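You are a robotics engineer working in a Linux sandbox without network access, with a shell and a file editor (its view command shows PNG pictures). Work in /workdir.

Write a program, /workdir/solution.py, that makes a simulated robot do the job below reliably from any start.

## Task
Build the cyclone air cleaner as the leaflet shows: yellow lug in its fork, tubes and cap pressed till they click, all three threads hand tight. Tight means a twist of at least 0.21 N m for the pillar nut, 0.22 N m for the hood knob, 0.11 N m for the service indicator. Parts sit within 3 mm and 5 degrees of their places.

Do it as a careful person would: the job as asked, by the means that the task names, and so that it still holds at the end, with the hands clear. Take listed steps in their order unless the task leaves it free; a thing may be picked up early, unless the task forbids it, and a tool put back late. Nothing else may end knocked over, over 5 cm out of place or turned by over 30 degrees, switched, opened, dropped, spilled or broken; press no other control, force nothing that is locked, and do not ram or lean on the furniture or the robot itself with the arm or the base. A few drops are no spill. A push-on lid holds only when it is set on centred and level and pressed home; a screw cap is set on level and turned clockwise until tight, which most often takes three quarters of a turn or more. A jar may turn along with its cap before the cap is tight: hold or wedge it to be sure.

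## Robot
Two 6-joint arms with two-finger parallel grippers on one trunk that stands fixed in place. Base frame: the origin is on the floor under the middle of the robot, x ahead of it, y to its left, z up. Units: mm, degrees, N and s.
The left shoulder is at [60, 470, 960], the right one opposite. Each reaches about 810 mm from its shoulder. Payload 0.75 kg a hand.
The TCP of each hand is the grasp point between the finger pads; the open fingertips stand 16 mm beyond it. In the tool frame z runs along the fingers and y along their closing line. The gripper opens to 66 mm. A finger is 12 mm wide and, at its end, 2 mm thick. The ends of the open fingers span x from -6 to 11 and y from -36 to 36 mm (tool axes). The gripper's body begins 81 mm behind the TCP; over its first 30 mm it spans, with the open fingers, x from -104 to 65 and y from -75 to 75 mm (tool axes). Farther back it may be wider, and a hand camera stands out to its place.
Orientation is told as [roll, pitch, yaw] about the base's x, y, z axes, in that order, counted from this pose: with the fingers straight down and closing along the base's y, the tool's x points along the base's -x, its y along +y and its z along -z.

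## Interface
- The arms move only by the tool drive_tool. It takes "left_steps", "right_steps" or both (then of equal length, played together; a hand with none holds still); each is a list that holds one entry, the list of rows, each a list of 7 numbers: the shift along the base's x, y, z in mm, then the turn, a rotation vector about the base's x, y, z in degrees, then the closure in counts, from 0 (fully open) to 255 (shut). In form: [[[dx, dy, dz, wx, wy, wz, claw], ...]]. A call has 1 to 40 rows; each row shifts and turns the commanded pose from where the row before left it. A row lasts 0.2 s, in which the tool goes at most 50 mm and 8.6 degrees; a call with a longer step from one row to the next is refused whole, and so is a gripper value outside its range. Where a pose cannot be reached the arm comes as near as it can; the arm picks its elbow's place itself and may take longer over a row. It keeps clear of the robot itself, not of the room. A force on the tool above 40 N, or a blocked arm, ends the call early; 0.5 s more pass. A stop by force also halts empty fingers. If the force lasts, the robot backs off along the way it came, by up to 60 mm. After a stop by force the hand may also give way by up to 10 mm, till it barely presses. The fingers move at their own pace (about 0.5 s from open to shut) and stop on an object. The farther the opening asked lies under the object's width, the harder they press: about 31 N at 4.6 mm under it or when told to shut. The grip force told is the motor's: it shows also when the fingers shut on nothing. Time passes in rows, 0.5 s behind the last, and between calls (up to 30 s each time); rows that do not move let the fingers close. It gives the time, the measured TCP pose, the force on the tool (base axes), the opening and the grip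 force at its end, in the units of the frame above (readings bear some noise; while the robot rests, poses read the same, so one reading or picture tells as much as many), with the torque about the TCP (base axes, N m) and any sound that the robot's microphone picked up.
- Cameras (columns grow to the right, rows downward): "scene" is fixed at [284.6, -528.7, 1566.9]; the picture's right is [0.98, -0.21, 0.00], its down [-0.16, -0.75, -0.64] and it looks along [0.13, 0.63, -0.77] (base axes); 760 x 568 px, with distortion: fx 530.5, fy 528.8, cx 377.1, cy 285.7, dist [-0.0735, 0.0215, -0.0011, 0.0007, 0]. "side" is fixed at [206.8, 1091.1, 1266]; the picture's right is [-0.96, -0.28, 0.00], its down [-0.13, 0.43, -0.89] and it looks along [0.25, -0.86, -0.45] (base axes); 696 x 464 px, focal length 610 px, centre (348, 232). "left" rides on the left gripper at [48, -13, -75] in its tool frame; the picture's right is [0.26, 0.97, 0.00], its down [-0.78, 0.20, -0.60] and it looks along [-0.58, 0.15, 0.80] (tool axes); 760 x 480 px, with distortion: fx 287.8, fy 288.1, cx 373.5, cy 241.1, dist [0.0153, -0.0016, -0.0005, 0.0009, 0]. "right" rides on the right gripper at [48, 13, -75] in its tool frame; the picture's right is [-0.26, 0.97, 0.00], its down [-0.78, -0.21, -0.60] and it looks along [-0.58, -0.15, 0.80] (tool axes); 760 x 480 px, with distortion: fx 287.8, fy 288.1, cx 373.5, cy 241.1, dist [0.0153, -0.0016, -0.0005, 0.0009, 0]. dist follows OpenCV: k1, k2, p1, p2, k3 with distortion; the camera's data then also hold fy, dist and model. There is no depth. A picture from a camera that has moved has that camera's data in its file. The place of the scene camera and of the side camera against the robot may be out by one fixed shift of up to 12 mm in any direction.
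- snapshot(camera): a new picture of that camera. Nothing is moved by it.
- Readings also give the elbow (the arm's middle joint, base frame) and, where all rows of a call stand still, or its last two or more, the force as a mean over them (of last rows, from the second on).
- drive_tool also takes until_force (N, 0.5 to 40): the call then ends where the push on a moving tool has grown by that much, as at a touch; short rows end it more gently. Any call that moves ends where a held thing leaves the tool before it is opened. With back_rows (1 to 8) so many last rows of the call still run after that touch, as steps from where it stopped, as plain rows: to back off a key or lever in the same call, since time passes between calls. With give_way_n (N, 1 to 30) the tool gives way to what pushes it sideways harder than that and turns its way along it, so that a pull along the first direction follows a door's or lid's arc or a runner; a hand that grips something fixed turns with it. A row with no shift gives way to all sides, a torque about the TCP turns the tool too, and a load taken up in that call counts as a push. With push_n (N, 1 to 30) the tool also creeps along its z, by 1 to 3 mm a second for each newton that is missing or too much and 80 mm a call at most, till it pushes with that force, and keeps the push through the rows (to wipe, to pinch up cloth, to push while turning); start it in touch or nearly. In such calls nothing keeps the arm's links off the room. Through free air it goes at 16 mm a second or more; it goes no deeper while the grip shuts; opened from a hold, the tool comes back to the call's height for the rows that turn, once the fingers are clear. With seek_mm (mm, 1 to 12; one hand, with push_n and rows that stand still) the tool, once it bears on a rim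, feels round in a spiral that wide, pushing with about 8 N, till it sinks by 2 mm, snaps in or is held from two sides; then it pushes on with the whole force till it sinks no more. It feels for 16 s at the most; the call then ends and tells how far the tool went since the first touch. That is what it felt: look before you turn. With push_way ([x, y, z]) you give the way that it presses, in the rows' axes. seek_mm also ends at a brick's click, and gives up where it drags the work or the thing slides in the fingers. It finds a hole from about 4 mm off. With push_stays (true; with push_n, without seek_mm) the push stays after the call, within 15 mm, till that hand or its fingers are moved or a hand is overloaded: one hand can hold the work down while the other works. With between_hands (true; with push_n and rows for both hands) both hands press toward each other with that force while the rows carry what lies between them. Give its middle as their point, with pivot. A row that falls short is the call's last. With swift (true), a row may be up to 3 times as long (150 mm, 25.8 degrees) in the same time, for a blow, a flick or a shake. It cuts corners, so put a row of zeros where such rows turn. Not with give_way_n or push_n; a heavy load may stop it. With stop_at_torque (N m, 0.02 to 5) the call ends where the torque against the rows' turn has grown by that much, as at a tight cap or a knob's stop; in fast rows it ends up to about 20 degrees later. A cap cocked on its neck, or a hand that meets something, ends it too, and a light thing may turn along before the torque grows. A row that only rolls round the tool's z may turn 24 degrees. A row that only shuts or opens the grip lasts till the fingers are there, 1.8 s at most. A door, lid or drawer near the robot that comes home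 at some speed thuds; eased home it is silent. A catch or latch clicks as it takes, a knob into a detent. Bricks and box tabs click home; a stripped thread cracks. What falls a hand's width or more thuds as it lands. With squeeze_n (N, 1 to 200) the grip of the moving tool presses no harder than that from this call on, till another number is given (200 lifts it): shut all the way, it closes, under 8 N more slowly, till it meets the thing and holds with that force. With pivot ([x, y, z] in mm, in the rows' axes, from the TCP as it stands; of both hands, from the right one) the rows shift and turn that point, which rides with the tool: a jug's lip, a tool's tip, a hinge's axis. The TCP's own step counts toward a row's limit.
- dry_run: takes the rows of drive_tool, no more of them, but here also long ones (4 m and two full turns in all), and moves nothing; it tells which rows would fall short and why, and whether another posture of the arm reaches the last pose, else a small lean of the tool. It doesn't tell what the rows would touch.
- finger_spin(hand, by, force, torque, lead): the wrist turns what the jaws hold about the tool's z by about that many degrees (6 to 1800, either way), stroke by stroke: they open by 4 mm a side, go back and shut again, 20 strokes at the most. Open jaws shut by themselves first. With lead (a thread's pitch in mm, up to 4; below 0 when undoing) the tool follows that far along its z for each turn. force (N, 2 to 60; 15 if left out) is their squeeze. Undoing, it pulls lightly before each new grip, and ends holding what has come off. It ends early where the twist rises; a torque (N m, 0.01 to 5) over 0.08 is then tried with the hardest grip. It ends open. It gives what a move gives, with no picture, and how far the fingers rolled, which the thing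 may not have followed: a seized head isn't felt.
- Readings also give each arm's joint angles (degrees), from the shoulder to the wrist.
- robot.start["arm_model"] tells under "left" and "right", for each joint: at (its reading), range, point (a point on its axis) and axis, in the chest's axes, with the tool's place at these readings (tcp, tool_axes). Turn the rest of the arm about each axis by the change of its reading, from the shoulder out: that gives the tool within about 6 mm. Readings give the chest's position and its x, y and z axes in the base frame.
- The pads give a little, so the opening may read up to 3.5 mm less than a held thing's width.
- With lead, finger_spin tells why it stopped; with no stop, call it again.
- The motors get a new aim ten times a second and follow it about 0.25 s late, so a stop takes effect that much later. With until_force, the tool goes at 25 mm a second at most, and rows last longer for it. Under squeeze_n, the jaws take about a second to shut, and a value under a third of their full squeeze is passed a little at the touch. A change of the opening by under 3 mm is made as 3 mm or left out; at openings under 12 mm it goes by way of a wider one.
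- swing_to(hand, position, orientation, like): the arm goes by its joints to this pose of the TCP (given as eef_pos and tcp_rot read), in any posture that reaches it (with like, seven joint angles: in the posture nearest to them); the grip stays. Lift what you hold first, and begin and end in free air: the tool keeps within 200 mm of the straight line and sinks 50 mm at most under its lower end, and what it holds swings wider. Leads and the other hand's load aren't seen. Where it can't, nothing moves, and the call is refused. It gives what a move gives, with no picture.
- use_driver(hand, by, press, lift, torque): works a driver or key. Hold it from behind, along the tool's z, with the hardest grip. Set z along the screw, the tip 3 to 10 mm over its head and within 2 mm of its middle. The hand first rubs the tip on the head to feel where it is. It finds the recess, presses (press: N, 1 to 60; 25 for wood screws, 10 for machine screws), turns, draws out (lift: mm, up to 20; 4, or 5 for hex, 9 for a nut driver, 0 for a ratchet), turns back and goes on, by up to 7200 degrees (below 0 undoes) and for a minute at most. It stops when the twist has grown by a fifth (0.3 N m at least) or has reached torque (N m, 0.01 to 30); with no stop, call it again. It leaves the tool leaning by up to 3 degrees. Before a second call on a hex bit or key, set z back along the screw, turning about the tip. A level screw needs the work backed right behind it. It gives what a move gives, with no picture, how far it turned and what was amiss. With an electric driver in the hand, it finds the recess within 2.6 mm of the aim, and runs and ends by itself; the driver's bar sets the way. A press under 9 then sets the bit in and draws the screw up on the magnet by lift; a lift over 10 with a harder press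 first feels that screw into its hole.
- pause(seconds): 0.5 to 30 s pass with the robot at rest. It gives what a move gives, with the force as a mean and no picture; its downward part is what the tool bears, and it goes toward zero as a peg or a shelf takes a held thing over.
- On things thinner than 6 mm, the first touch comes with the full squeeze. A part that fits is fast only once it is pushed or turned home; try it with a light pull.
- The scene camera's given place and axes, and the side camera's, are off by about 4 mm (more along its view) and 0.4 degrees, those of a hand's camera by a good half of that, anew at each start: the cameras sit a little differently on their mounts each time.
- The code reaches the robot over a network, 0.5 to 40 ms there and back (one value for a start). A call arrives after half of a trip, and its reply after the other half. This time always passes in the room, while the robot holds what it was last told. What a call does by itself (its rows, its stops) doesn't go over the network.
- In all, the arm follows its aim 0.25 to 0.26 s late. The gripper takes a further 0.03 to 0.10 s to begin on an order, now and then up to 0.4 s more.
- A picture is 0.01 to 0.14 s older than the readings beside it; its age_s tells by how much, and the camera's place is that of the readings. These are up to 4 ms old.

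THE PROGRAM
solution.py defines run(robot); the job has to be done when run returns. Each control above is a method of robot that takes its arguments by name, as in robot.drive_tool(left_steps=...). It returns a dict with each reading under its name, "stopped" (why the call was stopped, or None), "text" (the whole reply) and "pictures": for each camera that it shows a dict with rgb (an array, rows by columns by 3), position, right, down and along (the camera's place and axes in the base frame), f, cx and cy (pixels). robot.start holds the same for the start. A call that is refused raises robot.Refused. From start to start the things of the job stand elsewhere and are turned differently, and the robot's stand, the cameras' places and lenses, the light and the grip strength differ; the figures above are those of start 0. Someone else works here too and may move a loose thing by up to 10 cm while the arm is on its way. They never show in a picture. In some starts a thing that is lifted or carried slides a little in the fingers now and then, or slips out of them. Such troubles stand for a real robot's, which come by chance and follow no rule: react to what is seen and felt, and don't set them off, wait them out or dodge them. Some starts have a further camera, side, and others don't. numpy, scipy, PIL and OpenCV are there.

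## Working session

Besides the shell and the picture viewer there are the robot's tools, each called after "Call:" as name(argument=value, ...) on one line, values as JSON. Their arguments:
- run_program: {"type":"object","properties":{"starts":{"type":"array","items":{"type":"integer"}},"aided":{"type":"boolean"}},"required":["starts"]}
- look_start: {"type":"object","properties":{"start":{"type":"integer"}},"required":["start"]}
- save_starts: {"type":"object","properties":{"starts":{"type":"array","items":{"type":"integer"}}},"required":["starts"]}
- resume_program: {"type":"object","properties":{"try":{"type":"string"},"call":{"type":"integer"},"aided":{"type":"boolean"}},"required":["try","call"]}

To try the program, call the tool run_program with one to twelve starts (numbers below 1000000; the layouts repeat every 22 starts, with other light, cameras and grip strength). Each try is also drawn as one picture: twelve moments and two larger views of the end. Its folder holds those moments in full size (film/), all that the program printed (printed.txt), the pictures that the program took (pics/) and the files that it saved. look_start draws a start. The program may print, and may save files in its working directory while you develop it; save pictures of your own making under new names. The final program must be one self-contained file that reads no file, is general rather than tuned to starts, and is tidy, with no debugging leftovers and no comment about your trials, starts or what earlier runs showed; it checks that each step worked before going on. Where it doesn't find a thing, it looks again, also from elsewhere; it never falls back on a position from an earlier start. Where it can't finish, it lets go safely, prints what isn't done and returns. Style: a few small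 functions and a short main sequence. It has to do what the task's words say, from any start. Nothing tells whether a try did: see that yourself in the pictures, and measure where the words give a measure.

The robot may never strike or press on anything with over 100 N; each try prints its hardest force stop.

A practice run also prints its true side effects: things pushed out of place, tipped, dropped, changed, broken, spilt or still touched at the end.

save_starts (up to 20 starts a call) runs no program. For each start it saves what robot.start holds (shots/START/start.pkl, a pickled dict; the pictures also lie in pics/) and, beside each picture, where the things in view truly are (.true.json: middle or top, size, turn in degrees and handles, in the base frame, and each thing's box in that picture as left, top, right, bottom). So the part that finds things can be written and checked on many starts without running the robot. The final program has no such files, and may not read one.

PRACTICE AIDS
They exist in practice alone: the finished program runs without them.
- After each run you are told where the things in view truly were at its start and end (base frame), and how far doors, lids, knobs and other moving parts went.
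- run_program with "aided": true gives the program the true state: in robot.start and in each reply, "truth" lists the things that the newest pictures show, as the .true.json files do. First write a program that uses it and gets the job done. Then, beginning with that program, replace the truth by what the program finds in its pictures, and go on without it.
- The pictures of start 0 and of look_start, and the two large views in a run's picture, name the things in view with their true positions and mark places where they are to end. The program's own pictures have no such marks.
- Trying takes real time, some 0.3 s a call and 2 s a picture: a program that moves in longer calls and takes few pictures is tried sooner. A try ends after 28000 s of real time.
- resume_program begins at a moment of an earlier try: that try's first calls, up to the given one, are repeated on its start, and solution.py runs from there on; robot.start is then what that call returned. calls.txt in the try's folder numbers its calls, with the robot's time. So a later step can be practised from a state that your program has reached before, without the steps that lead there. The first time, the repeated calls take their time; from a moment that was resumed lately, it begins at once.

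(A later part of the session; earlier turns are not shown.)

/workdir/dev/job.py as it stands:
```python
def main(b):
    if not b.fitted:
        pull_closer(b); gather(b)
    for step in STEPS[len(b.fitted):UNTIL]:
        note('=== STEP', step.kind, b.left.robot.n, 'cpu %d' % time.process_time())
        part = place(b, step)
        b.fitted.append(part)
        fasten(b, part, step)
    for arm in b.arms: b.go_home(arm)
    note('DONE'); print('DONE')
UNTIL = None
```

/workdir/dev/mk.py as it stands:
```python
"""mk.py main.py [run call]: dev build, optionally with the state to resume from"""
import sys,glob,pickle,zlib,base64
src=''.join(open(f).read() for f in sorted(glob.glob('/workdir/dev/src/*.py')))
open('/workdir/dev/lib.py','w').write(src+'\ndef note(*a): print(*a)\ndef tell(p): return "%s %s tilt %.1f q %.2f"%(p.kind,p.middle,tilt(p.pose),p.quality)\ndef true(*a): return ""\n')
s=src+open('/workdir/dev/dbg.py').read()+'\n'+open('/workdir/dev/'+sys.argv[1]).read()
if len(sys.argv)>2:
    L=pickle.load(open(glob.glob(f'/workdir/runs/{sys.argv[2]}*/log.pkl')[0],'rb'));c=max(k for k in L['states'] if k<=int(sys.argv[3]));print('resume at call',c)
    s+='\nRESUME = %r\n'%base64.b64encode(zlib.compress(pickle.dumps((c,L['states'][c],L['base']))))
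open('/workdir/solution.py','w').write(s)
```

View /workdir/v/a.png

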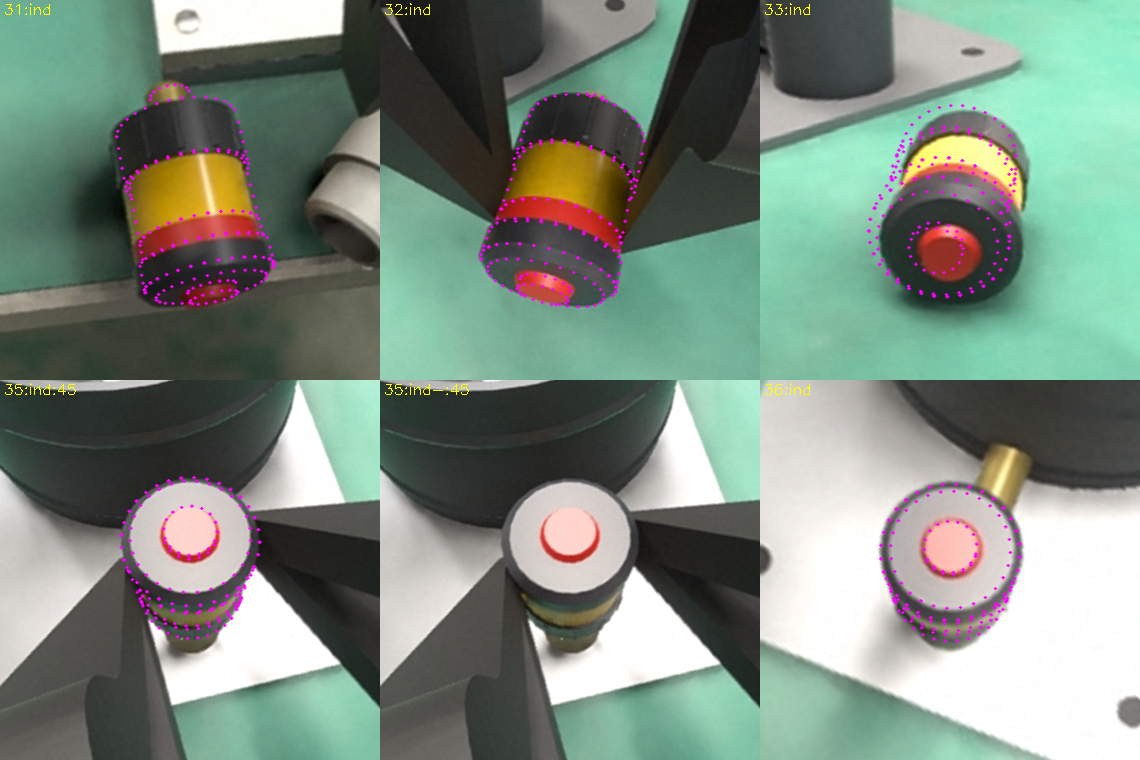

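```bash
cd /workdir/dev; wc -l src/*.py dbg.py job.py mk.py; cat src/10_geometry.py src/20_shapes.py
```

```text
  138 src/10_geometry.py
  134 src/20_shapes.py
  170 src/30_vision.py
  164 src/40_arm.py
   86 src/50_calibrate.py
  152 src/55_find.py
  222 src/60_bench.py
  180 src/70_plan.py
   93 src/75_handle.py
  147 src/77_fetch.py
  215 src/80_job.py
   74 dbg.py
   11 job.py
    9 mk.py
 1795 total
"""Builds the cyclone air cleaner: survey the bench, then fetch, fit and check each part in the leaflet's order.

Lengths are in mm, angles in degrees, and poses are 4x4 matrices in the base frame.
"""
import itertools
from contextlib import suppress
from dataclasses import dataclass, field
from functools import cache, cached_property

import cv2
import numpy as np
from numpy.linalg import inv, norm
from scipy.optimize import least_squares
from scipy.spatial.transform import Rotation

UP = np.array([0.0, 0.0, 1.0])


class Trouble(Exception):
    """A step did not go as it should."""


# ---------------------------------------------------------------- poses

def shift(x, y=None, z=None):
    """Translation by a vector or by three numbers; like the turns below, it takes arrays too."""
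    v = np.asarray(x, float) if y is None else np.stack(np.broadcast_arrays(x, y, z), -1)
    pose = np.tile(np.eye(4), v.shape[:-1] + (1, 1))
    pose[..., :3, 3] = v
    return pose


def turn(axis, angle):
    a = np.radians(angle)
    i, j = {"x": (1, 2), "y": (2, 0), "z": (0, 1)}[axis]
    pose = np.tile(np.eye(4), np.shape(a) + (1, 1))
    pose[..., i, i] = pose[..., j, j] = np.cos(a)
    pose[..., j, i], pose[..., i, j] = np.sin(a), -np.sin(a)
    return pose


def twist(v):
    """The pose of three shifts and a rotation vector."""
    pose = shift(v[:3])
    pose[:3, :3] = cv2.Rodrigues(np.radians(np.array(v[3:], float)))[0]
    return pose


def between(a, b):
    """Shift and rotation vector, in base axes, that lead from pose a to pose b."""
    return np.r_[b[:3, 3] - a[:3, 3], Rotation.from_matrix(b[:3, :3] @ a[:3, :3].T).as_rotvec(degrees=True)]


def moved(pose, step):
    """The pose after such a shift and turn."""
    return shift(pose[:3, 3]) @ twist(step) @ shift(-pose[:3, 3]) @ pose


def apply(pose, points):
    return np.asarray(points) @ np.swapaxes(pose[..., :3, :3], -1, -2) + pose[..., None, :3, 3]


def unit(v):
    return v / (norm(v, axis=-1, keepdims=True) + 1e-9)


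def bearing(v):
    return np.degrees(np.arctan2(v[..., 1], v[..., 0]))


def tilt(pose):
    return np.degrees(np.arccos(np.clip(pose[..., 2, 2], -1, 1)))


def wrap(angle):
    return (angle + 180) % 360 - 180


def grid(*axes):
    """All combinations of the given values, one to a row."""
    return np.stack(np.meshgrid(*axes, indexing="ij"), -1).reshape(-1, len(axes)).astype(float)


# ---------------------------------------------------------------- kinematics (side is -1 for left, 1 for right)

DOWN = turn("y", 180)
UPPER_ARM, FOREARM, HAND = (59.55, 0, 300), 300, 199.8
PAD = np.array([3.6, 0, 11])
REACH = 597
JOINT_LOW, JOINT_HIGH = np.array([[-100, -40, 15, -150, -98, -164], [100, 67, 165, 150, 116, 164]])


def shoulder(side):
    return np.array([60.0, -470.0 * side, 960.0])


def links(side, q):
    """Frames of the upper arm, the forearm, the wrist and the tool."""
    q = np.moveaxis(np.asarray(q, float), -1, 0)
    upper = shift(shoulder(side)) @ turn("z", side * q[0]) @ turn("y", q[1])
    fore = upper @ shift(UPPER_ARM) @ turn("y", q[2])
    wrist = fore @ shift(0, 0, FOREARM) @ turn("z", side * q[3]) @ turn("y", q[4])
    return upper, fore, wrist, wrist @ shift(0, 0, HAND) @ turn("z", side * q[5])


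def forward(side, q):
    return links(side, q)[3]


def inverse(side, pose, bend=1, reach=REACH):
    """Joint angles for tool poses, with the wrist bent down (1) or up (-1), and whether the arm can take them."""
    wrist = pose[..., :3, 3] - HAND * pose[..., :3, 2] - shoulder(side)
    far, upper = norm(wrist, axis=-1), norm(UPPER_ARM)
    d = np.clip(far, 100, upper + FOREARM - 0.5)
    kink = np.arctan2(UPPER_ARM[0], UPPER_ARM[2])
    lift = np.arccos((upper ** 2 + d ** 2 - FOREARM ** 2) / (2 * upper * d))
    q2 = np.degrees(np.arctan2(norm(wrist[..., :2], axis=-1), wrist[..., 2]) - lift - kink)
    q3 = np.degrees(np.arccos((d ** 2 - upper ** 2 - FOREARM ** 2) / (2 * upper * FOREARM)) + kink)
    m = turn("y", -q2 - q3) @ turn("z", -bearing(wrist)) @ pose
    q = np.stack([side * bearing(wrist), q2, q3, side * bearing(bend * m[..., :2, 2]), bend * tilt(m),
                  side * bearing(bend * m[..., 2, :2] * [-1, 1])], -1)
    return q, (far < reach) & ((q > JOINT_LOW) & (q < JOINT_HIGH)).all(-1) & (abs(q[..., 4]) > 14)


def jacobian(side, q):
    """Shift and turn of the tool for one degree of each joint."""
    upper, fore, wrist, tool = (frame[:3] for frame in links(side, q))
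    axes = np.array([side * UP, upper[:, 1], fore[:, 1], side * fore[:, 2], wrist[:, 1], side * tool[:, 2]])
    levers = tool[:, 3] - np.array([frame[:, 3] for frame in (upper, upper, fore, wrist, wrist, wrist)])
    return np.vstack([np.radians(np.cross(axes, levers)).T, axes.T])


def outward(side, point, lean=0, roll=0, sway=0):
    """Tool pose at a point, the fingers leaning away from the shoulder and swaying sideways."""
    facing = turn("z", bearing(np.asarray(point) - shoulder(side)))
    return shift(point) @ facing @ turn("x", sway) @ turn("y", -lean) @ turn("z", roll) @ DOWN




# ---------------------------------------------------------------- shapes of the parts

GREEN, PALE, DARK, RED, YELLOW, BLUE, BEIGE, GREY, PLEATS, HOLE, BRASS = range(11)


def drum(colour, low, high, radius, top=None, bore=0, at=(0, 0), half=(999, 999)):
    """A solid on a part's z axis: a cylinder or cone, which may be bored through or cut to a box."""
    top = top or radius
    return (*at, (low + high) / 2, *half, (high - low) / 2, (radius + top) / 2, (top - radius) / (high - low), bore, colour)


def block(colour, low, high, half, at=(0, 0), corner=0):
    return drum(colour, low, high, norm(half) - corner, at=at, half=half)


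def hole(height, radius, at, depth=8):
    return drum(HOLE, height - depth, height + 0.05, radius, at=at)


TUBE_HOLES = apply(turn("z", np.arange(0, 360, 60)), [[46, 0, 0]])[:, 0, :2]
SHAPES = {name: np.array(solids, float) for name, solids in {
    "rack": [block(PALE, 0, 18, (65, 140)), *(hole(18, 11.5, at) for at in grid((-30, 30), (6, 58, 110))),
             hole(18, 15.6, (32, -50)), hole(18, 5.5, (32, -108)),
             drum(PALE, 18, 26, 7.5, at=(-32, -50)), drum(PALE, 26, 35, 3.5, at=(-32, -50))],
    "canister": [drum(DARK, 3, 84, 70, bore=65.5), drum(GREY, 3, 7.5, 65.5), drum(GREY, 7.5, 15, 18),
                 drum(GREY, 15, 108, 4), drum(BRASS, 3, 44.5, 11, bore=6, at=(-112.5, 0)),
                 drum(DARK, 3, 61, 21, at=(110.5, 0)), hole(61, 17, (110.5, 0)), block(GREY, 0, 3, (140, 75), corner=6),
                 *(block(YELLOW, 66, 87, (2.5, 4.5), (x, -76.5)) for x in (-10.5, 10.5))],
    "head": [drum(DARK, 0, 48, 70), drum(DARK, 48, 92, 13, bore=4.5), block(YELLOW, 1, 17, (6, 5), (0, -75)),
             *(hole(48, 11, at) for at in TUBE_HOLES)],
    "main element": [drum(BEIGE, 0, 6, 52), drum(PLEATS, 6, 60, 51), drum(BEIGE, 60, 66, 52), drum(BEIGE, 66, 84, 17, bore=4.5)],
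    "hood": [drum(RED, 0, 18, 82, 62), drum(RED, 18, 36, 18, bore=4.5)],
    "safety element": [drum(BLUE, 0, 5, 26), drum(GREY, 5, 53, 25.5), drum(BLUE, 53, 58, 26, bore=4.5)],
    "cap": [drum(BLUE, 0, 14.7, 24.3)],
    "nut": [drum(BRASS, 0, 18.5, 15, bore=4), drum(GREY, 18.5, 93, 3.5), drum(GREY, 93, 107, 3.9)],
    "indicator": [drum(BRASS, 0, 8.5, 4.5), drum(DARK, 8.5, 20.5, 13.5), drum(YELLOW, 20.5, 33.5, 12.7),
                  drum(RED, 33.5, 38.2, 12.7), drum(DARK, 38.2, 43.2, 13.5), drum(DARK, 43.2, 45.2, 13.5, 11.5),
                  drum(RED, 45.2, 47.2, 5)],
    "washer": [drum(RED, 0, 5, 15, bore=4.7)],
    "knob": [drum(DARK, 0, 19, 18), drum(DARK, 19, 22, 18, 15)],
    "tube": [drum(PALE, 0, 1.3, 9.7, 11, bore=8.2), drum(PALE, 1.3, 12, 11, bore=8.2), drum(PALE, 12, 46, 13.5, bore=11)],
}.items()}


def outside(solids, offsets):
    """How far points, given from each solid's middle, lie outside these solids."""
    half, (radius, slope, bore) = solids[:, 3:6], solids[:, 6:9].T
    beyond, r = abs(offsets) - half, np.hypot(offsets[..., 0], offsets[..., 1])
    wall = (r - radius - slope * offsets[..., 2]) / np.hypot(1, slope)
    return np.maximum.reduce([wall, np.where(bore > 0, bore - r, wall), *np.moveaxis(beyond, -1, 0)])


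@dataclass(eq=False)
class Part:
    kind: str
    pose: np.ndarray
    quality: float = 0.0

    @property
    def solids(self):
        return SHAPES[self.kind]

    @cached_property
    def height(self):
        return (self.solids[:, 2] + self.solids[:, 5]).max()

    @cached_property
    def radius(self):
        return (norm(self.solids[:, :2], axis=1) + self.solids[:, 6] + abs(self.solids[:, 7]) * self.solids[:, 5]).max()

    @cached_property
    def size(self):
        return np.hypot(self.radius, self.height / 2)

    @property
    def middle(self):
        return self.pose[:3, 3] + self.pose[:3, 2] * self.height / 2

    def distance(self, points):
        local = (points - self.pose[:3, 3]) @ self.pose[:3, :3]
        gaps, void = outside(self.solids, local[..., None, :] - self.solids[:, :3]), self.solids[:, -1] == HOLE
        solid = gaps[..., ~void].min(-1)
        return np.maximum(solid, -gaps[..., void].min(-1)) if void.any() else solid

    def cast(self, eyes, rays):
        """How far each ray goes before it hits the part, and the colour there."""
        start = ((eyes - self.pose[:3, 3]) @ self.pose[:3, :3])[:, None] - self.solids[:, :3]
        way = (rays @ self.pose[:3, :3])[:, None] + 1e-7
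        half, (radius, slope, bore, colour) = self.solids[:, 3:6], self.solids[:, 6:].T
        hits = [((-np.sign(way) * half - start) / way).max(-1)]
        for r, growth, sign in ((radius + slope * start[..., 2], slope * way[..., 2], -1), (bore, 0, 1)):
            a = (way[..., :2] ** 2).sum(-1) - growth ** 2
            b = (way * start)[..., :2].sum(-1) - r * growth
            c = (start[..., :2] ** 2).sum(-1) - r ** 2
            hits.append((sign * np.sqrt(np.maximum(b * b - a * c, 0)) - b) / a)
        hits = np.array(hits)
        hits = np.where((outside(self.solids, start + hits[..., None] * way) < 0.01) & (hits > 0), hits, np.inf).min(0)
        return hits.min(1), colour[hits.argmin(1)]

    def outline(self, eye):
        """Points on the rims and flanks of the part as seen from the eye, and the outline's direction at each."""
        points, tangents = [], []
        eye = apply(inv(self.pose), eye)[0]
        pitch = 2 + self.size / 20
        for x, y, z, hx, hy, hz, radius, slope, bore, _ in self.solids:
            for r, dz in {(radius - slope * hz, -hz), (radius + slope * hz, hz), (bore, -hz), (bore, hz)}:
                if r > 0:
                    angle = np.linspace(0.1, 0.1 + 2 * np.pi, int(6 * r / pitch) + 9)
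                    rim = np.c_[np.clip(r * np.cos(angle), -hx, hx), np.clip(r * np.sin(angle), -hy, hy), 0 * angle]
                    points.append(rim[1:] + [x, y, z + dz])
                    tangents.append(np.roll(rim[1:], -1, 0) - rim[:-1])
            sine = (radius + slope * (eye[2] - z)) / np.hypot(eye[0] - x, eye[1] - y)
            if abs(sine) < 1 and radius < hx and hz > 1.2:
                for angle in np.arctan2(eye[1] - y, eye[0] - x) + np.arccos(sine) * np.array([-1, 1]):
                    out = np.array([np.cos(angle), np.sin(angle), 0])
                    along = np.linspace(-hz, hz, int(2 * hz / pitch) + 3)[1:-1, None]
                    points.append([x, y, z] + radius * out + along * (UP + slope * out))
                    tangents.append(0 * along + UP + slope * out)
        return apply(self.pose, np.vstack(points)), np.vstack(tangents) @ self.pose[:3, :3].T


def cast(parts, eyes, rays):
    """Distance to the first part on each ray and its colour; the bench's colour where there is none."""
    eyes, rays = np.broadcast_arrays(eyes, rays)
    depth, colour = np.full(len(rays), np.inf), np.full(len(rays), GREEN)
    for part in parts:
        k = np.flatnonzero(norm(np.cross(part.middle - eyes, rays), axis=1) < part.size)
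        if len(k):
            far, shade = part.cast(eyes[k], rays[k])
            colour[k] = np.where(far < depth[k], shade, colour[k])
            depth[k] = np.minimum(far, depth[k])
    return depth, colour
```

```bash
cd /workdir/dev; cat src/30_vision.py
```

```text
# ---------------------------------------------------------------- pictures

MOUNTS = {"left": (48, -13, -75, -31.174, -23.975, 72.481), "right": (48, 13, -75, -25.718, -33.359, 100.843)}
# Cross sections of a finger in the tool frame: z, least and greatest x, inner and outer y counted from the pad.
FINGER = np.array([(16, -1.4, 8.6, 0, 2.5), (-40, -15, 20, 5, 21), (-56, -21, 27, 6, 30), (-81, -22, 27, 0, 42)])


def ramp(value, zero, one):
    return np.clip((value - zero) / (one - zero), 0, 1)


def colour_table():
    """For every white-balanced colour, in steps of four, how well it passes for each of the parts' colours."""
    steps = np.arange(2, 256, 4)
    hue, vivid, bright = cv2.cvtColor(grid(steps, steps, steps)[None].astype(np.float32), cv2.COLOR_RGB2HSV)[0].T
    vivid = vivid * bright / (bright + 12)

    def near(centre, width):
        return ramp(abs(wrap(hue - centre)), width + 8, width - 4)

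    green = near(150, 26) * ramp(vivid, 0.12, 0.22) * ramp(bright, 25, 60)
    grey = ramp(vivid, 0.36, 0.22) * (1 - green)
    beige = np.maximum(near(46, 18) * ramp(vivid, 0.05, 0.16) * ramp(bright, 50, 90), 0.8 * grey * ramp(bright, 160, 200))
    return np.stack([green, grey * ramp(bright, 60, 120), ramp(vivid, 0.45, 0.3) * (1 - green) * ramp(bright, 175, 115),
                     near(4, 16) * ramp(vivid, 0.28, 0.42), near(50, 20) * ramp(vivid, 0.28, 0.42),
                     near(215, 16) * ramp(vivid, 0.28, 0.42), beige, grey, 1 - green, 0.7 * (1 - green),
                     near(68, 40) * ramp(vivid, 0.25, 0.4)], -1).reshape(64, 64, 64, -1).astype(np.float32)


COLOURS = colour_table()


class View:
    """A picture from a hand camera, white-balanced on the bench's green."""

    def __init__(self, arm, picture):
        self.arm, self.read, self.gap = arm, arm.read, arm.gap
        self.rgb = np.asarray(picture["rgb"], np.uint8)
        self.focal = np.array([picture["f"], picture.get("fy", picture["f"])])
        self.centre = np.array([picture["cx"], picture["cy"]])
        self.lens = np.array(picture.get("dist", np.zeros(5)), float)
        self.locate()
        self.fingers = np.zeros(self.rgb.shape[:2] + (2,), np.uint8)
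        for k, side in enumerate((-1, 1)):
            corners = np.vstack([grid(row[1:3], side * (row[3:] + self.gap / 2), row[:1]) for row in FINGER[:3]])
            outline = cv2.convexHull(self.project(apply(self.tool, corners)).astype(np.int32))
            mask = cv2.fillConvexPoly(np.zeros(self.rgb.shape[:2], np.uint8), outline, 1)
            self.fingers[..., k] = cv2.dilate(mask, np.ones((7, 7)))
        self.free = 1 - self.fingers.max(-1)
        seen = self.rgb[::4, ::4][self.free[::4, ::4] > 0]
        bench = seen[(seen[:, 1] > 1.15 * seen[:, 0]) & (seen[:, 1] > 1.03 * seen[:, 2]) & (seen[:, 1] > 80)]
        if len(bench) > 1500:
            arm.gain = [109, 165, 140] / np.median(bench, 0)
        self.gain, self.smooth = arm.gain, cv2.GaussianBlur(self.rgb, (0, 0), 0.7)

    def colours(self, rgb):
        white = ramp(rgb.min(-1, keepdims=True).astype(np.float32), 215, 245)
        index = np.minimum(rgb * (white + (1 - white) * self.gain.astype(np.float32)), 255).astype(np.uint8) >> 2
        return COLOURS[index[..., 0], index[..., 1], index[..., 2]]

    def shows(self, points):
        """Which points are in the picture and not behind a finger."""
        pixels = self.project(points)
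        sideways = ((points - self.tool[:3, 3]) @ self.tool[:3, 1])[..., None] * [-1, 1]
        behind = np.maximum(sideways, MOUNTS[self.arm.name][1] * np.array([-1, 1]) - 8) > self.gap / 2 + 2
        hidden = (behind & (sample(self.fingers, pixels) > 0)).any(-1)
        return ((pixels > 6) & (pixels < np.array(self.rgb.shape[1::-1]) - 7)).all(-1) & ~hidden

    def locate(self):
        self.tool = forward(self.arm.side, self.read + self.arm.offset)
        self.pose = self.tool @ self.arm.mount
        self.eye = self.pose[:3, 3]

    def sensitivity(self):
        """Shift and turn of this camera for a unit of each joint offset and mount error of both arms."""
        joints = jacobian(self.arm.side, self.read + self.arm.offset)
        joints[:3] += np.radians(np.cross(joints[3:].T, self.eye - self.tool[:3, 3])).T
        own = np.c_[joints, np.kron(np.eye(2), self.tool[:3, :3])]
        return np.c_[own * (self.arm.side < 0), own * (self.arm.side > 0)]

    def project(self, points):
        x, y, z = np.moveaxis((points - self.eye) @ self.pose[:3, :3], -1, 0)
        z = np.maximum(z, 0.4 * np.hypot(x, y) + 1e-6)
        x, y, (k1, k2, p1, p2, k3) = x / z, y / z, self.lens
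        r = x * x + y * y
        scale = 1 + r * (k1 + r * (k2 + r * k3)) + 2 * (p1 * y + p2 * x)
        scale = np.where(r < 3, scale, 1)
        return np.stack([x * scale + p2 * r, y * scale + p1 * r], -1) * self.focal + self.centre

    def rays(self, pixels):
        """Sight lines in the camera's own frame."""
        matrix = np.vstack([np.c_[np.diag(self.focal), self.centre], UP])
        flat = cv2.undistortPoints(np.array(pixels, float).reshape(-1, 1, 2), matrix, self.lens)[:, 0]
        return unit(np.c_[flat, np.ones(len(flat))])


def sample(image, pixels):
    """The image's values at pixel positions of any array shape; zero outside."""
    flat = pixels.reshape(-1, 2).astype(np.float32)
    rows = np.resize(flat, (len(flat) // 1024 + 1, 1024, 2))
    values = cv2.remap(image, rows, None, cv2.INTER_LINEAR).reshape((-1,) + image.shape[2:])
    return values[:len(flat)].reshape(pixels.shape[:-1] + image.shape[2:])


def edges(view, part, others, reach):
    """Look for the part's outline up to `reach` mm from where it is expected.

    Gives the visible outline points, their normals in pixels per mm, the pixels to the best edge along each normal,
    how convincing that edge is, and how convincing it could be.
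    """
    points, tangents = part.outline(view.eye)
    keep = view.shows(points)
    points, tangents = points[keep], tangents[keep]
    far, rays = norm(points - view.eye, axis=1), unit(points - view.eye)
    keep = cast([part, *others], view.eye, rays)[0] > far - 1.5
    points, normals = points[keep], unit(np.cross(rays, tangents))[keep]
    pixels = view.project(points)
    across = view.project(points + normals) - pixels
    scale = norm(across, axis=1, keepdims=True)
    a, b = (cast([part, *others], view.eye, unit(points + side * normals / scale - view.eye))[1] for side in (-1.5, 1.5))
    span = int(np.clip(reach * view.focal[0] / norm(part.middle - view.eye), 2, 24))
    steps = np.arange(-span - 2, span + 3)
    rgb = sample(view.smooth, pixels[:, None] + steps[:, None] * (across / scale)[:, None]).astype(np.float32)
    slope = norm(rgb[:, 2:] - rgb[:, :-2], axis=-1)
    before, here, after = slope[:, :-2], slope[:, 1:-1], slope[:, 2:]
    n, like = np.arange(len(points)), view.colours(rgb)
    like_a, like_b = like[n, :, a], like[n, :, b]
    neutral = np.isin([a, b], (PALE, DARK, BEIGE, GREY, PLEATS, HOLE)).all(0)
    plain = (a == b) | neutral
    change = (like_a - like_b)[:, :-4] - (like_a - like_b)[:, 4:]
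    own = np.where((a != GREEN)[:, None], like_a[:, :-4], like_b[:, 4:])
    fitting = np.where(plain[:, None], 0.1 + 0.4 * np.maximum(like_a[:, :-4], like_b[:, 4:]),
                       0.1 + 0.3 * own + 0.6 * np.clip(change / 1.6, 0, 1) * (0.3 + 0.7 * own))
    merit = fitting * here ** 2 / (here ** 2 + 200) * ((here >= before) & (here > after))
    best = (merit * np.exp(-0.5 * (steps[2:-2] / span) ** 2)).argmax(1)
    offset = best - span + ((after - before) / (2 * np.maximum(2 * here - before - after, 1e-3)))[n, best].clip(-1, 1)
    return points, normals * scale, offset, merit[n, best], np.where(plain, 0.5, 1)


def leverage(points, normals, centre):
    """Pixels by which outline points move for a shift and a turn about the centre."""
    return np.c_[normals, np.radians(np.cross(points - centre, normals))]


def solve(slopes, offsets, weights, stiffness, drift, soft):
    """Robust least-squares step, held back by a prior of this stiffness from which the unknowns have drifted."""
    step = np.zeros(slopes.shape[1])
    for scale in (4, 2, 1.4, 1, 1, 1):
        pull = slopes.T * weights / (1 + ((offsets - slopes @ step) / (scale * soft)) ** 2) ** 2
        step = np.linalg.solve(pull @ slopes + stiffness, pull @ offsets - stiffness @ drift)
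    return step


def fit(guess, views, others=(), spread=(30, 30, 1, 1, 1, 30), axes=np.eye(3), reaches=(8, 5, 3, 1.5, 1)):
    """Move a part till its outline lies on the pictures' edges; `spread` tells how far off it may be in these axes."""
    part = Part(guess.kind, guess.pose)
    frame = np.kron(np.eye(2), axes)
    stiffness, drift = frame / np.square(spread) @ frame.T, np.zeros(6)
    for reach in reaches:
        points, normals, offsets, merit, best = map(np.concatenate, zip(*(edges(v, part, others, reach) for v in views)))
        if len(points) < 12:
            return Part(guess.kind, guess.pose)
        slopes = leverage(points, normals, part.middle)
        soft = np.maximum(0.4 * reach * norm(normals, axis=1), 1.2)
        step = solve(slopes, offsets, merit, stiffness, drift, soft)
        part.pose, drift = shift(part.middle) @ twist(step) @ shift(-part.middle) @ part.pose, drift + step
        part.quality = (merit * np.exp(-((offsets - slopes @ step) / soft) ** 2)).sum() / (best.sum() + 10 * len(views))
    return part
```

```bash
cd /workdir/dev; cat src/40_arm.py src/50_calibrate.py
```

```text
# ---------------------------------------------------------------- arms

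def gravity(side, q, load=0.0):
    """Joint torques (N m) from the weight of the arm and of a load (kg)."""
    upper, fore, wrist, tool = links(side, q)
    axes = jacobian(side, q)[3:].T
    joints = np.array([frame[:3, 3] for frame in (upper, upper, fore, wrist, wrist, wrist)])
    masses = ((1, 0.8, joints[1:3].mean(0)), (2, 0.7, joints[2:4].mean(0)),
              (5, 0.9, apply(tool, [-5, 0, -110])[0]), (5, load, tool[:3, 3]))
    return sum((np.arange(6) <= last) * kg * (np.cross(at - joints, -0.00981 * UP) * axes).sum(1)
               for last, kg, at in masses)


class Arm:
    """One arm. `read` is what the motors tell, `q` the true joint angles, `aim` what the motors were told."""

    def __init__(self, robot, name):
        self.robot, self.name = robot, name
        self.side = 1 if name == "right" else -1
        self.error, self.gain = np.zeros(12), np.ones(3)
        self.slack = np.zeros((3, 6))
        self.claw, self.load = 0.0, 0.0
        self.held, self.grasp, self.heard = None, None, ""
        self.home = inverse(self.side, outward(self.side, (270, -520 * self.side, 1080)))[0]
        self.update(robot.start)
        self.aim = self.read

    @property
    def offset(self):
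        return self.error[:6]

    @property
    def mount(self):
        return moved(twist(MOUNTS[self.name]), self.error[6:])

    @property
    def q(self):
        return self.read + self.offset

    @property
    def pose(self):
        return forward(self.side, self.q)

    def update(self, reply):
        told = {key[len(self.name) + 1:]: value for key, value in reply.items() if key.startswith(self.name)}
        rough = np.delete(told["joint angles"], 2)
        tool = shift(told["eef_pos"])
        tool[:3, :3] = Rotation.from_euler("xyz", told["tcp_rot"], degrees=True).as_matrix()
        weight = np.array([1, 1, 1, 2, 2, 2])
        miss = between(forward(self.side, rough), tool @ DOWN) * weight
        slope = jacobian(self.side, rough) * weight[:, None]
        self.read = rough + np.linalg.solve(slope.T @ slope + 4 * np.eye(6), slope.T @ miss)
        self.gap = told["finger_gap"]
        self.force, self.twist = np.array(told.get("mean force", told["wrist_force"])), told["moment"][2]
        self.reply, self.heard = reply, self.heard + str(reply.get("heard") or "")
        return reply

    def friction(self, q, push=0):
        """Middle and half width of the band within which each joint rests off its aim while the tool pushes down."""
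        torque = gravity(self.side, q, self.load - push / 9.81)
        return torque * [0, 0.15, 0.135, 0.7, 0.5, 0], abs(torque) * [0, 0.085, 0.05, 0.1, 0.1, 0] + [0.14, 0.12, 0.18, 0.13, 0.18, 0.14]

    def within_reach(self, pose):
        """The pose, drawn in level towards the shoulder as far as the reach demands."""
        wrist = pose[:3, 3] - HAND * pose[:3, 2] - shoulder(self.side)
        excess = norm(wrist[:2]) - np.sqrt(max(REACH ** 2 - wrist[2] ** 2, 0))
        return shift(-max(excess, 0) * unit(wrist * [1, 1, 0])) @ pose

    def backed_off(self, pose, distance):
        return self.within_reach(pose @ shift(0, 0, -distance))

    def raised(self, q, rise):
        lifted = inverse(self.side, self.within_reach(shift(rise * UP) @ forward(self.side, q)))[0]
        return np.clip(q + wrap(lifted - q), JOINT_LOW, JOINT_HIGH)

    def swing(self, q):
        """Go by the joints to these true angles; a move that is refused is made in halves."""
        aim = q - self.offset - self.friction(q)[0]
        pose = forward(self.side, aim)
        angles = Rotation.from_matrix((pose @ DOWN)[:3, :3]).as_euler("xyz", degrees=True)
        try:
            self.update(self.robot.swing_to(hand=self.name, position=pose[:3, 3].tolist(), orientation=angles.tolist(),
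                                            like=np.insert(aim, 2, 0).tolist()))
            self.aim = aim
        except self.robot.Refused as refusal:
            note('refused', self.aim, aim)  # DEV
            if abs(aim - self.aim).max() < 5:
                raise Trouble(f"the {self.name} arm can't get there") from refusal
            self.swing((self.q + q) / 2)
            self.swing(q)
        self.check_load()

    def check_load(self):
        if self.held and self.gap < 12:
            lost, self.held, self.load, self.aim = self.held, None, 0, self.read
            lost.pose = self.pose @ self.grasp
            self.grip(66)
            raise Trouble(f"the {lost.kind} slipped out of the fingers")

    def send(self, aims, **options):
        """Drive through a list of joint aims. Where the robot changed the aim by itself, it is set anew."""
        rows = []
        for a, b in itertools.pairwise(forward(self.side, [self.aim, *aims])):
            step = between(a, b)
            only_roll = np.allclose(a[:, 2:], b[:, 2:])
            pieces = int(max(norm(step[:3]) / 48, norm(step[3:]) / (23 if only_roll else 8.3))) + 1
            rows += [[*(step / pieces).tolist(), self.claw]] * pieces
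        for first in range(0, len(rows), 40):
            self.update(self.robot.drive_tool(**{self.name + "_steps": [rows[first:first + 40]]}, **options))
            if self.reply["stopped"] or "out of reach" in self.reply["text"]:
                self.swing(self.q)
                return False
        self.aim = aims[-1]
        return True

    def glide(self, goal, step=30, learn=0.0):
        """Move straight to a pose, leading each joint that has to turn by its friction; learn from what is left over."""
        start, q = self.pose, self.q
        way = between(start, goal)
        count = int(max(norm(way[:3]) / step, norm(way[3:]) / 6, 2)) + 1
        anchor, sense, aims = q, np.zeros(6, int), []
        for i in range(count):
            q = q + wrap(inverse(self.side, moved(start, way * (i + 1) / count), np.sign(q[4]))[0] - q)
            moving = abs(q - anchor) > [0.07, 0.07, 0.1, 0.25, 0.15, 0.4]
            sense, anchor = np.where(moving, np.sign(q - anchor), sense).astype(int), np.where(moving, q, anchor)
            sag, band = self.friction(q)
            aims.append(q - self.offset - sag + sense * band + self.slack[sense, range(6)])
        arrived = self.send(aims)
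        self.slack[sense, range(6)] += learn * arrived * np.clip(q - self.q, -0.5, 0.5) * abs(sense) * ramp(q[2], 25, 65)
        return arrived

    def settle(self, goal, within=1.0, step=30):
        """Glide through free air to a pose and correct until the tool is there; returns how far off it still is."""
        within *= 1 + ramp(inverse(self.side, goal)[0][2], 55, 25)
        for attempt in range(10):
            arrived = self.glide(goal, step, learn=0.2)
            off = norm(between(self.pose, goal) * [1, 1, 0.5, 0.7, 0.7, 0.3])
            if off < within * (1 + attempt / 10) or not arrived:
                break
        return off

    def press(self, force):
        """Lean straight down on what lies under the tool, by aiming each joint as far as it will give."""
        aim = self.read - self.friction(self.q, force)[0]
        self.send([*np.linspace(self.aim, aim, 5)[1:], aim, aim])

    def roll(self, angle):
        """Turn the tool about the line between its pads; clockwise from above for a positive angle."""
        turns = turn("z", np.linspace(0, angle, int(abs(angle) / 8.2) + 2)[1:])
        aims = inverse(self.side, forward(self.side, self.aim) @ shift(PAD) @ turns @ shift(-PAD))[0]
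        return self.send(aims)

    def grip(self, gap, **options):
        self.claw = float(np.clip(255 * (1 - gap / 66), 0, 255))
        self.send([self.aim], **options)

    def rest(self, seconds=0.5):
        self.update(self.robot.pause(seconds=seconds))

    def look(self):
        self.rest()
        return View(self, self.robot.snapshot(camera=self.name)["pictures"][self.name])


# ---------------------------------------------------------------- self-calibration

def landmarks(view):
    """Sight lines and descriptors of a picture's distinctive spots, and which of them are green like the bench."""
    sift = cv2.SIFT_create(1500, contrastThreshold=0.008, enable_precise_upscale=True)
    grey = cv2.cvtColor(view.rgb, cv2.COLOR_RGB2GRAY)
    spots, codes = sift.detectAndCompute(grey, cv2.erode(view.free, np.ones((35, 35))))
    pixels = cv2.KeyPoint_convert(spots)
    red, green, blue = sample(cv2.blur(view.rgb, (5, 5)), pixels).T
    return view.rays(pixels), np.sqrt(codes / codes.sum(1, keepdims=True)), (green > 1.2 * red) & (green > blue)


def matches(views):
    """Landmarks seen twice: the two views' numbers, the two sight lines, and whether the spot is green."""
    marks, found = [landmarks(view) for view in views], []
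    for i, j in itertools.combinations(range(len(views)), 2):
        (a, codes, green), (b, others, _) = marks[i], marks[j]
        unlike = 1 - codes @ others.T
        partner = unlike.argmin(1)
        best, second = np.partition(unlike, 1, axis=1)[:, :2].T
        normal = np.cross(a @ views[i].pose[:3, :3].T, b[partner] @ views[j].pose[:3, :3].T)
        k = np.flatnonzero((best < 0.64 * second) & (unlike.argmin(0)[partner] == np.arange(len(a)))
                           & (abs(normal @ unit(views[i].eye - views[j].eye)) < 0.2))
        if len(k) >= 15:
            ends = [ray[:, :2] / ray[:, 2:] for ray in (a[k], b[partner[k]])]
            k = k[cv2.findEssentialMat(*ends, np.eye(3), cv2.RANSAC, 0.999, 0.004)[1].ravel() > 0]
        if len(k) >= 12:
            k = k[::len(k) // 100 + 1]
            found.append((np.full(len(k), i), np.full(len(k), j), a[k], b[partner[k]], green[k]))
    return [np.concatenate(column) for column in zip(*found)]


def sight_lines(views, pairs):
    """For each landmark: its slopes by the arms' errors, the pixels by which its sight lines miss, and its height."""
    first, second, *rays, _ = pairs
    poses, moves = np.array([view.pose[:3] for view in views]), np.array([view.sensitivity() for view in views])
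    a, b = (np.einsum("nij,nj->ni", poses[k, :, :3], ray) for k, ray in zip((first, second), rays))
    base, normal = poses[second, :, 3] - poses[first, :, 3], np.cross(a, b)
    across_a, across_b = np.cross(b, base), np.cross(base, a)
    scale = views[0].focal[0] / np.hypot(norm(across_a, axis=1), norm(across_b, axis=1))
    slopes = (np.einsum("ni,nij->nj", np.c_[-normal, np.radians(np.cross(a, across_a))], moves[first])
              + np.einsum("ni,nij->nj", np.c_[normal, np.radians(np.cross(b, across_b))], moves[second]))
    height = poses[first, 2, 3] - a[:, 2] * (across_a * normal).sum(1) / (normal ** 2).sum(1)
    return slopes * scale[:, None], -scale * (normal * base).sum(1), height


def correct(arms, slopes, offsets, weights, soft):
    """One step in the arms' errors and in any further unknowns; returns the step in the latter."""
    spread = np.r_[np.tile([1.5, 0.5, 0.5, 3, 2, 3, 2.5, 2.5, 2.5, 0.3, 0.3, 0.3], 2), np.full(slopes.shape[1] - 24, 10)]
    drift = np.r_[arms[0].error, arms[1].error, 0 * spread[24:]]
    step = solve(slopes, offsets, weights, np.diag(0.3 / spread ** 2), drift, soft)
    for arm, own in zip(arms, step[:24].reshape(2, 12)):
        arm.error = arm.error + own
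    return step[24:]


def calibrate(arms, views, pairs):
    """Find the joint offsets and camera mounts with which all sight lines meet; returns the bench's height."""
    for soft in (12, 6, 3, 1.5, 1, 1):
        slopes, miss, height = sight_lines(views, pairs)
        correct(arms, slopes, miss, 1, soft)
        for view in views:
            view.locate()
    return np.median(height[pairs[-1] & (abs(miss) < 1)])


def sharpen(arms, views, pairs, parts, level):
    """Refine the calibration on the outlines of parts that stand upright on the bench; returns the bench's height."""
    unknowns = np.eye(1 + 3 * len(parts))
    for reach in (5, 3, 2, 1, 1):
        slopes, miss, _ = sight_lines(views, pairs)
        rows = [(np.c_[slopes, np.zeros((len(miss), len(unknowns)))], miss, np.ones(len(miss)))]
        for (k, part), view in itertools.product(enumerate(parts), views):
            part.pose = shift(*part.pose[:2, 3], level) @ turn("z", bearing(part.pose[:, 0]))
            points, normals, offsets, merit, _ = edges(view, part, parts[:k] + parts[k + 1:], reach)
            own = leverage(points, normals, part.middle)[:, [2, 0, 1, 5]] @ unknowns[[0, 3 * k + 1, 3 * k + 2, 3 * k + 3]]
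            rows.append((np.c_[-leverage(points, normals, view.eye) @ view.sensitivity(), own], offsets, merit))
        step = correct(arms, *map(np.concatenate, zip(*rows)), max(1, reach / 2))
        level += step[0]
        for part, (x, y, yaw) in zip(parts, step[1:].reshape(-1, 3)):
            part.pose = moved(part.pose, [x, y, step[0], 0, 0, yaw])
        for view in views:
            view.locate()
    return level
```

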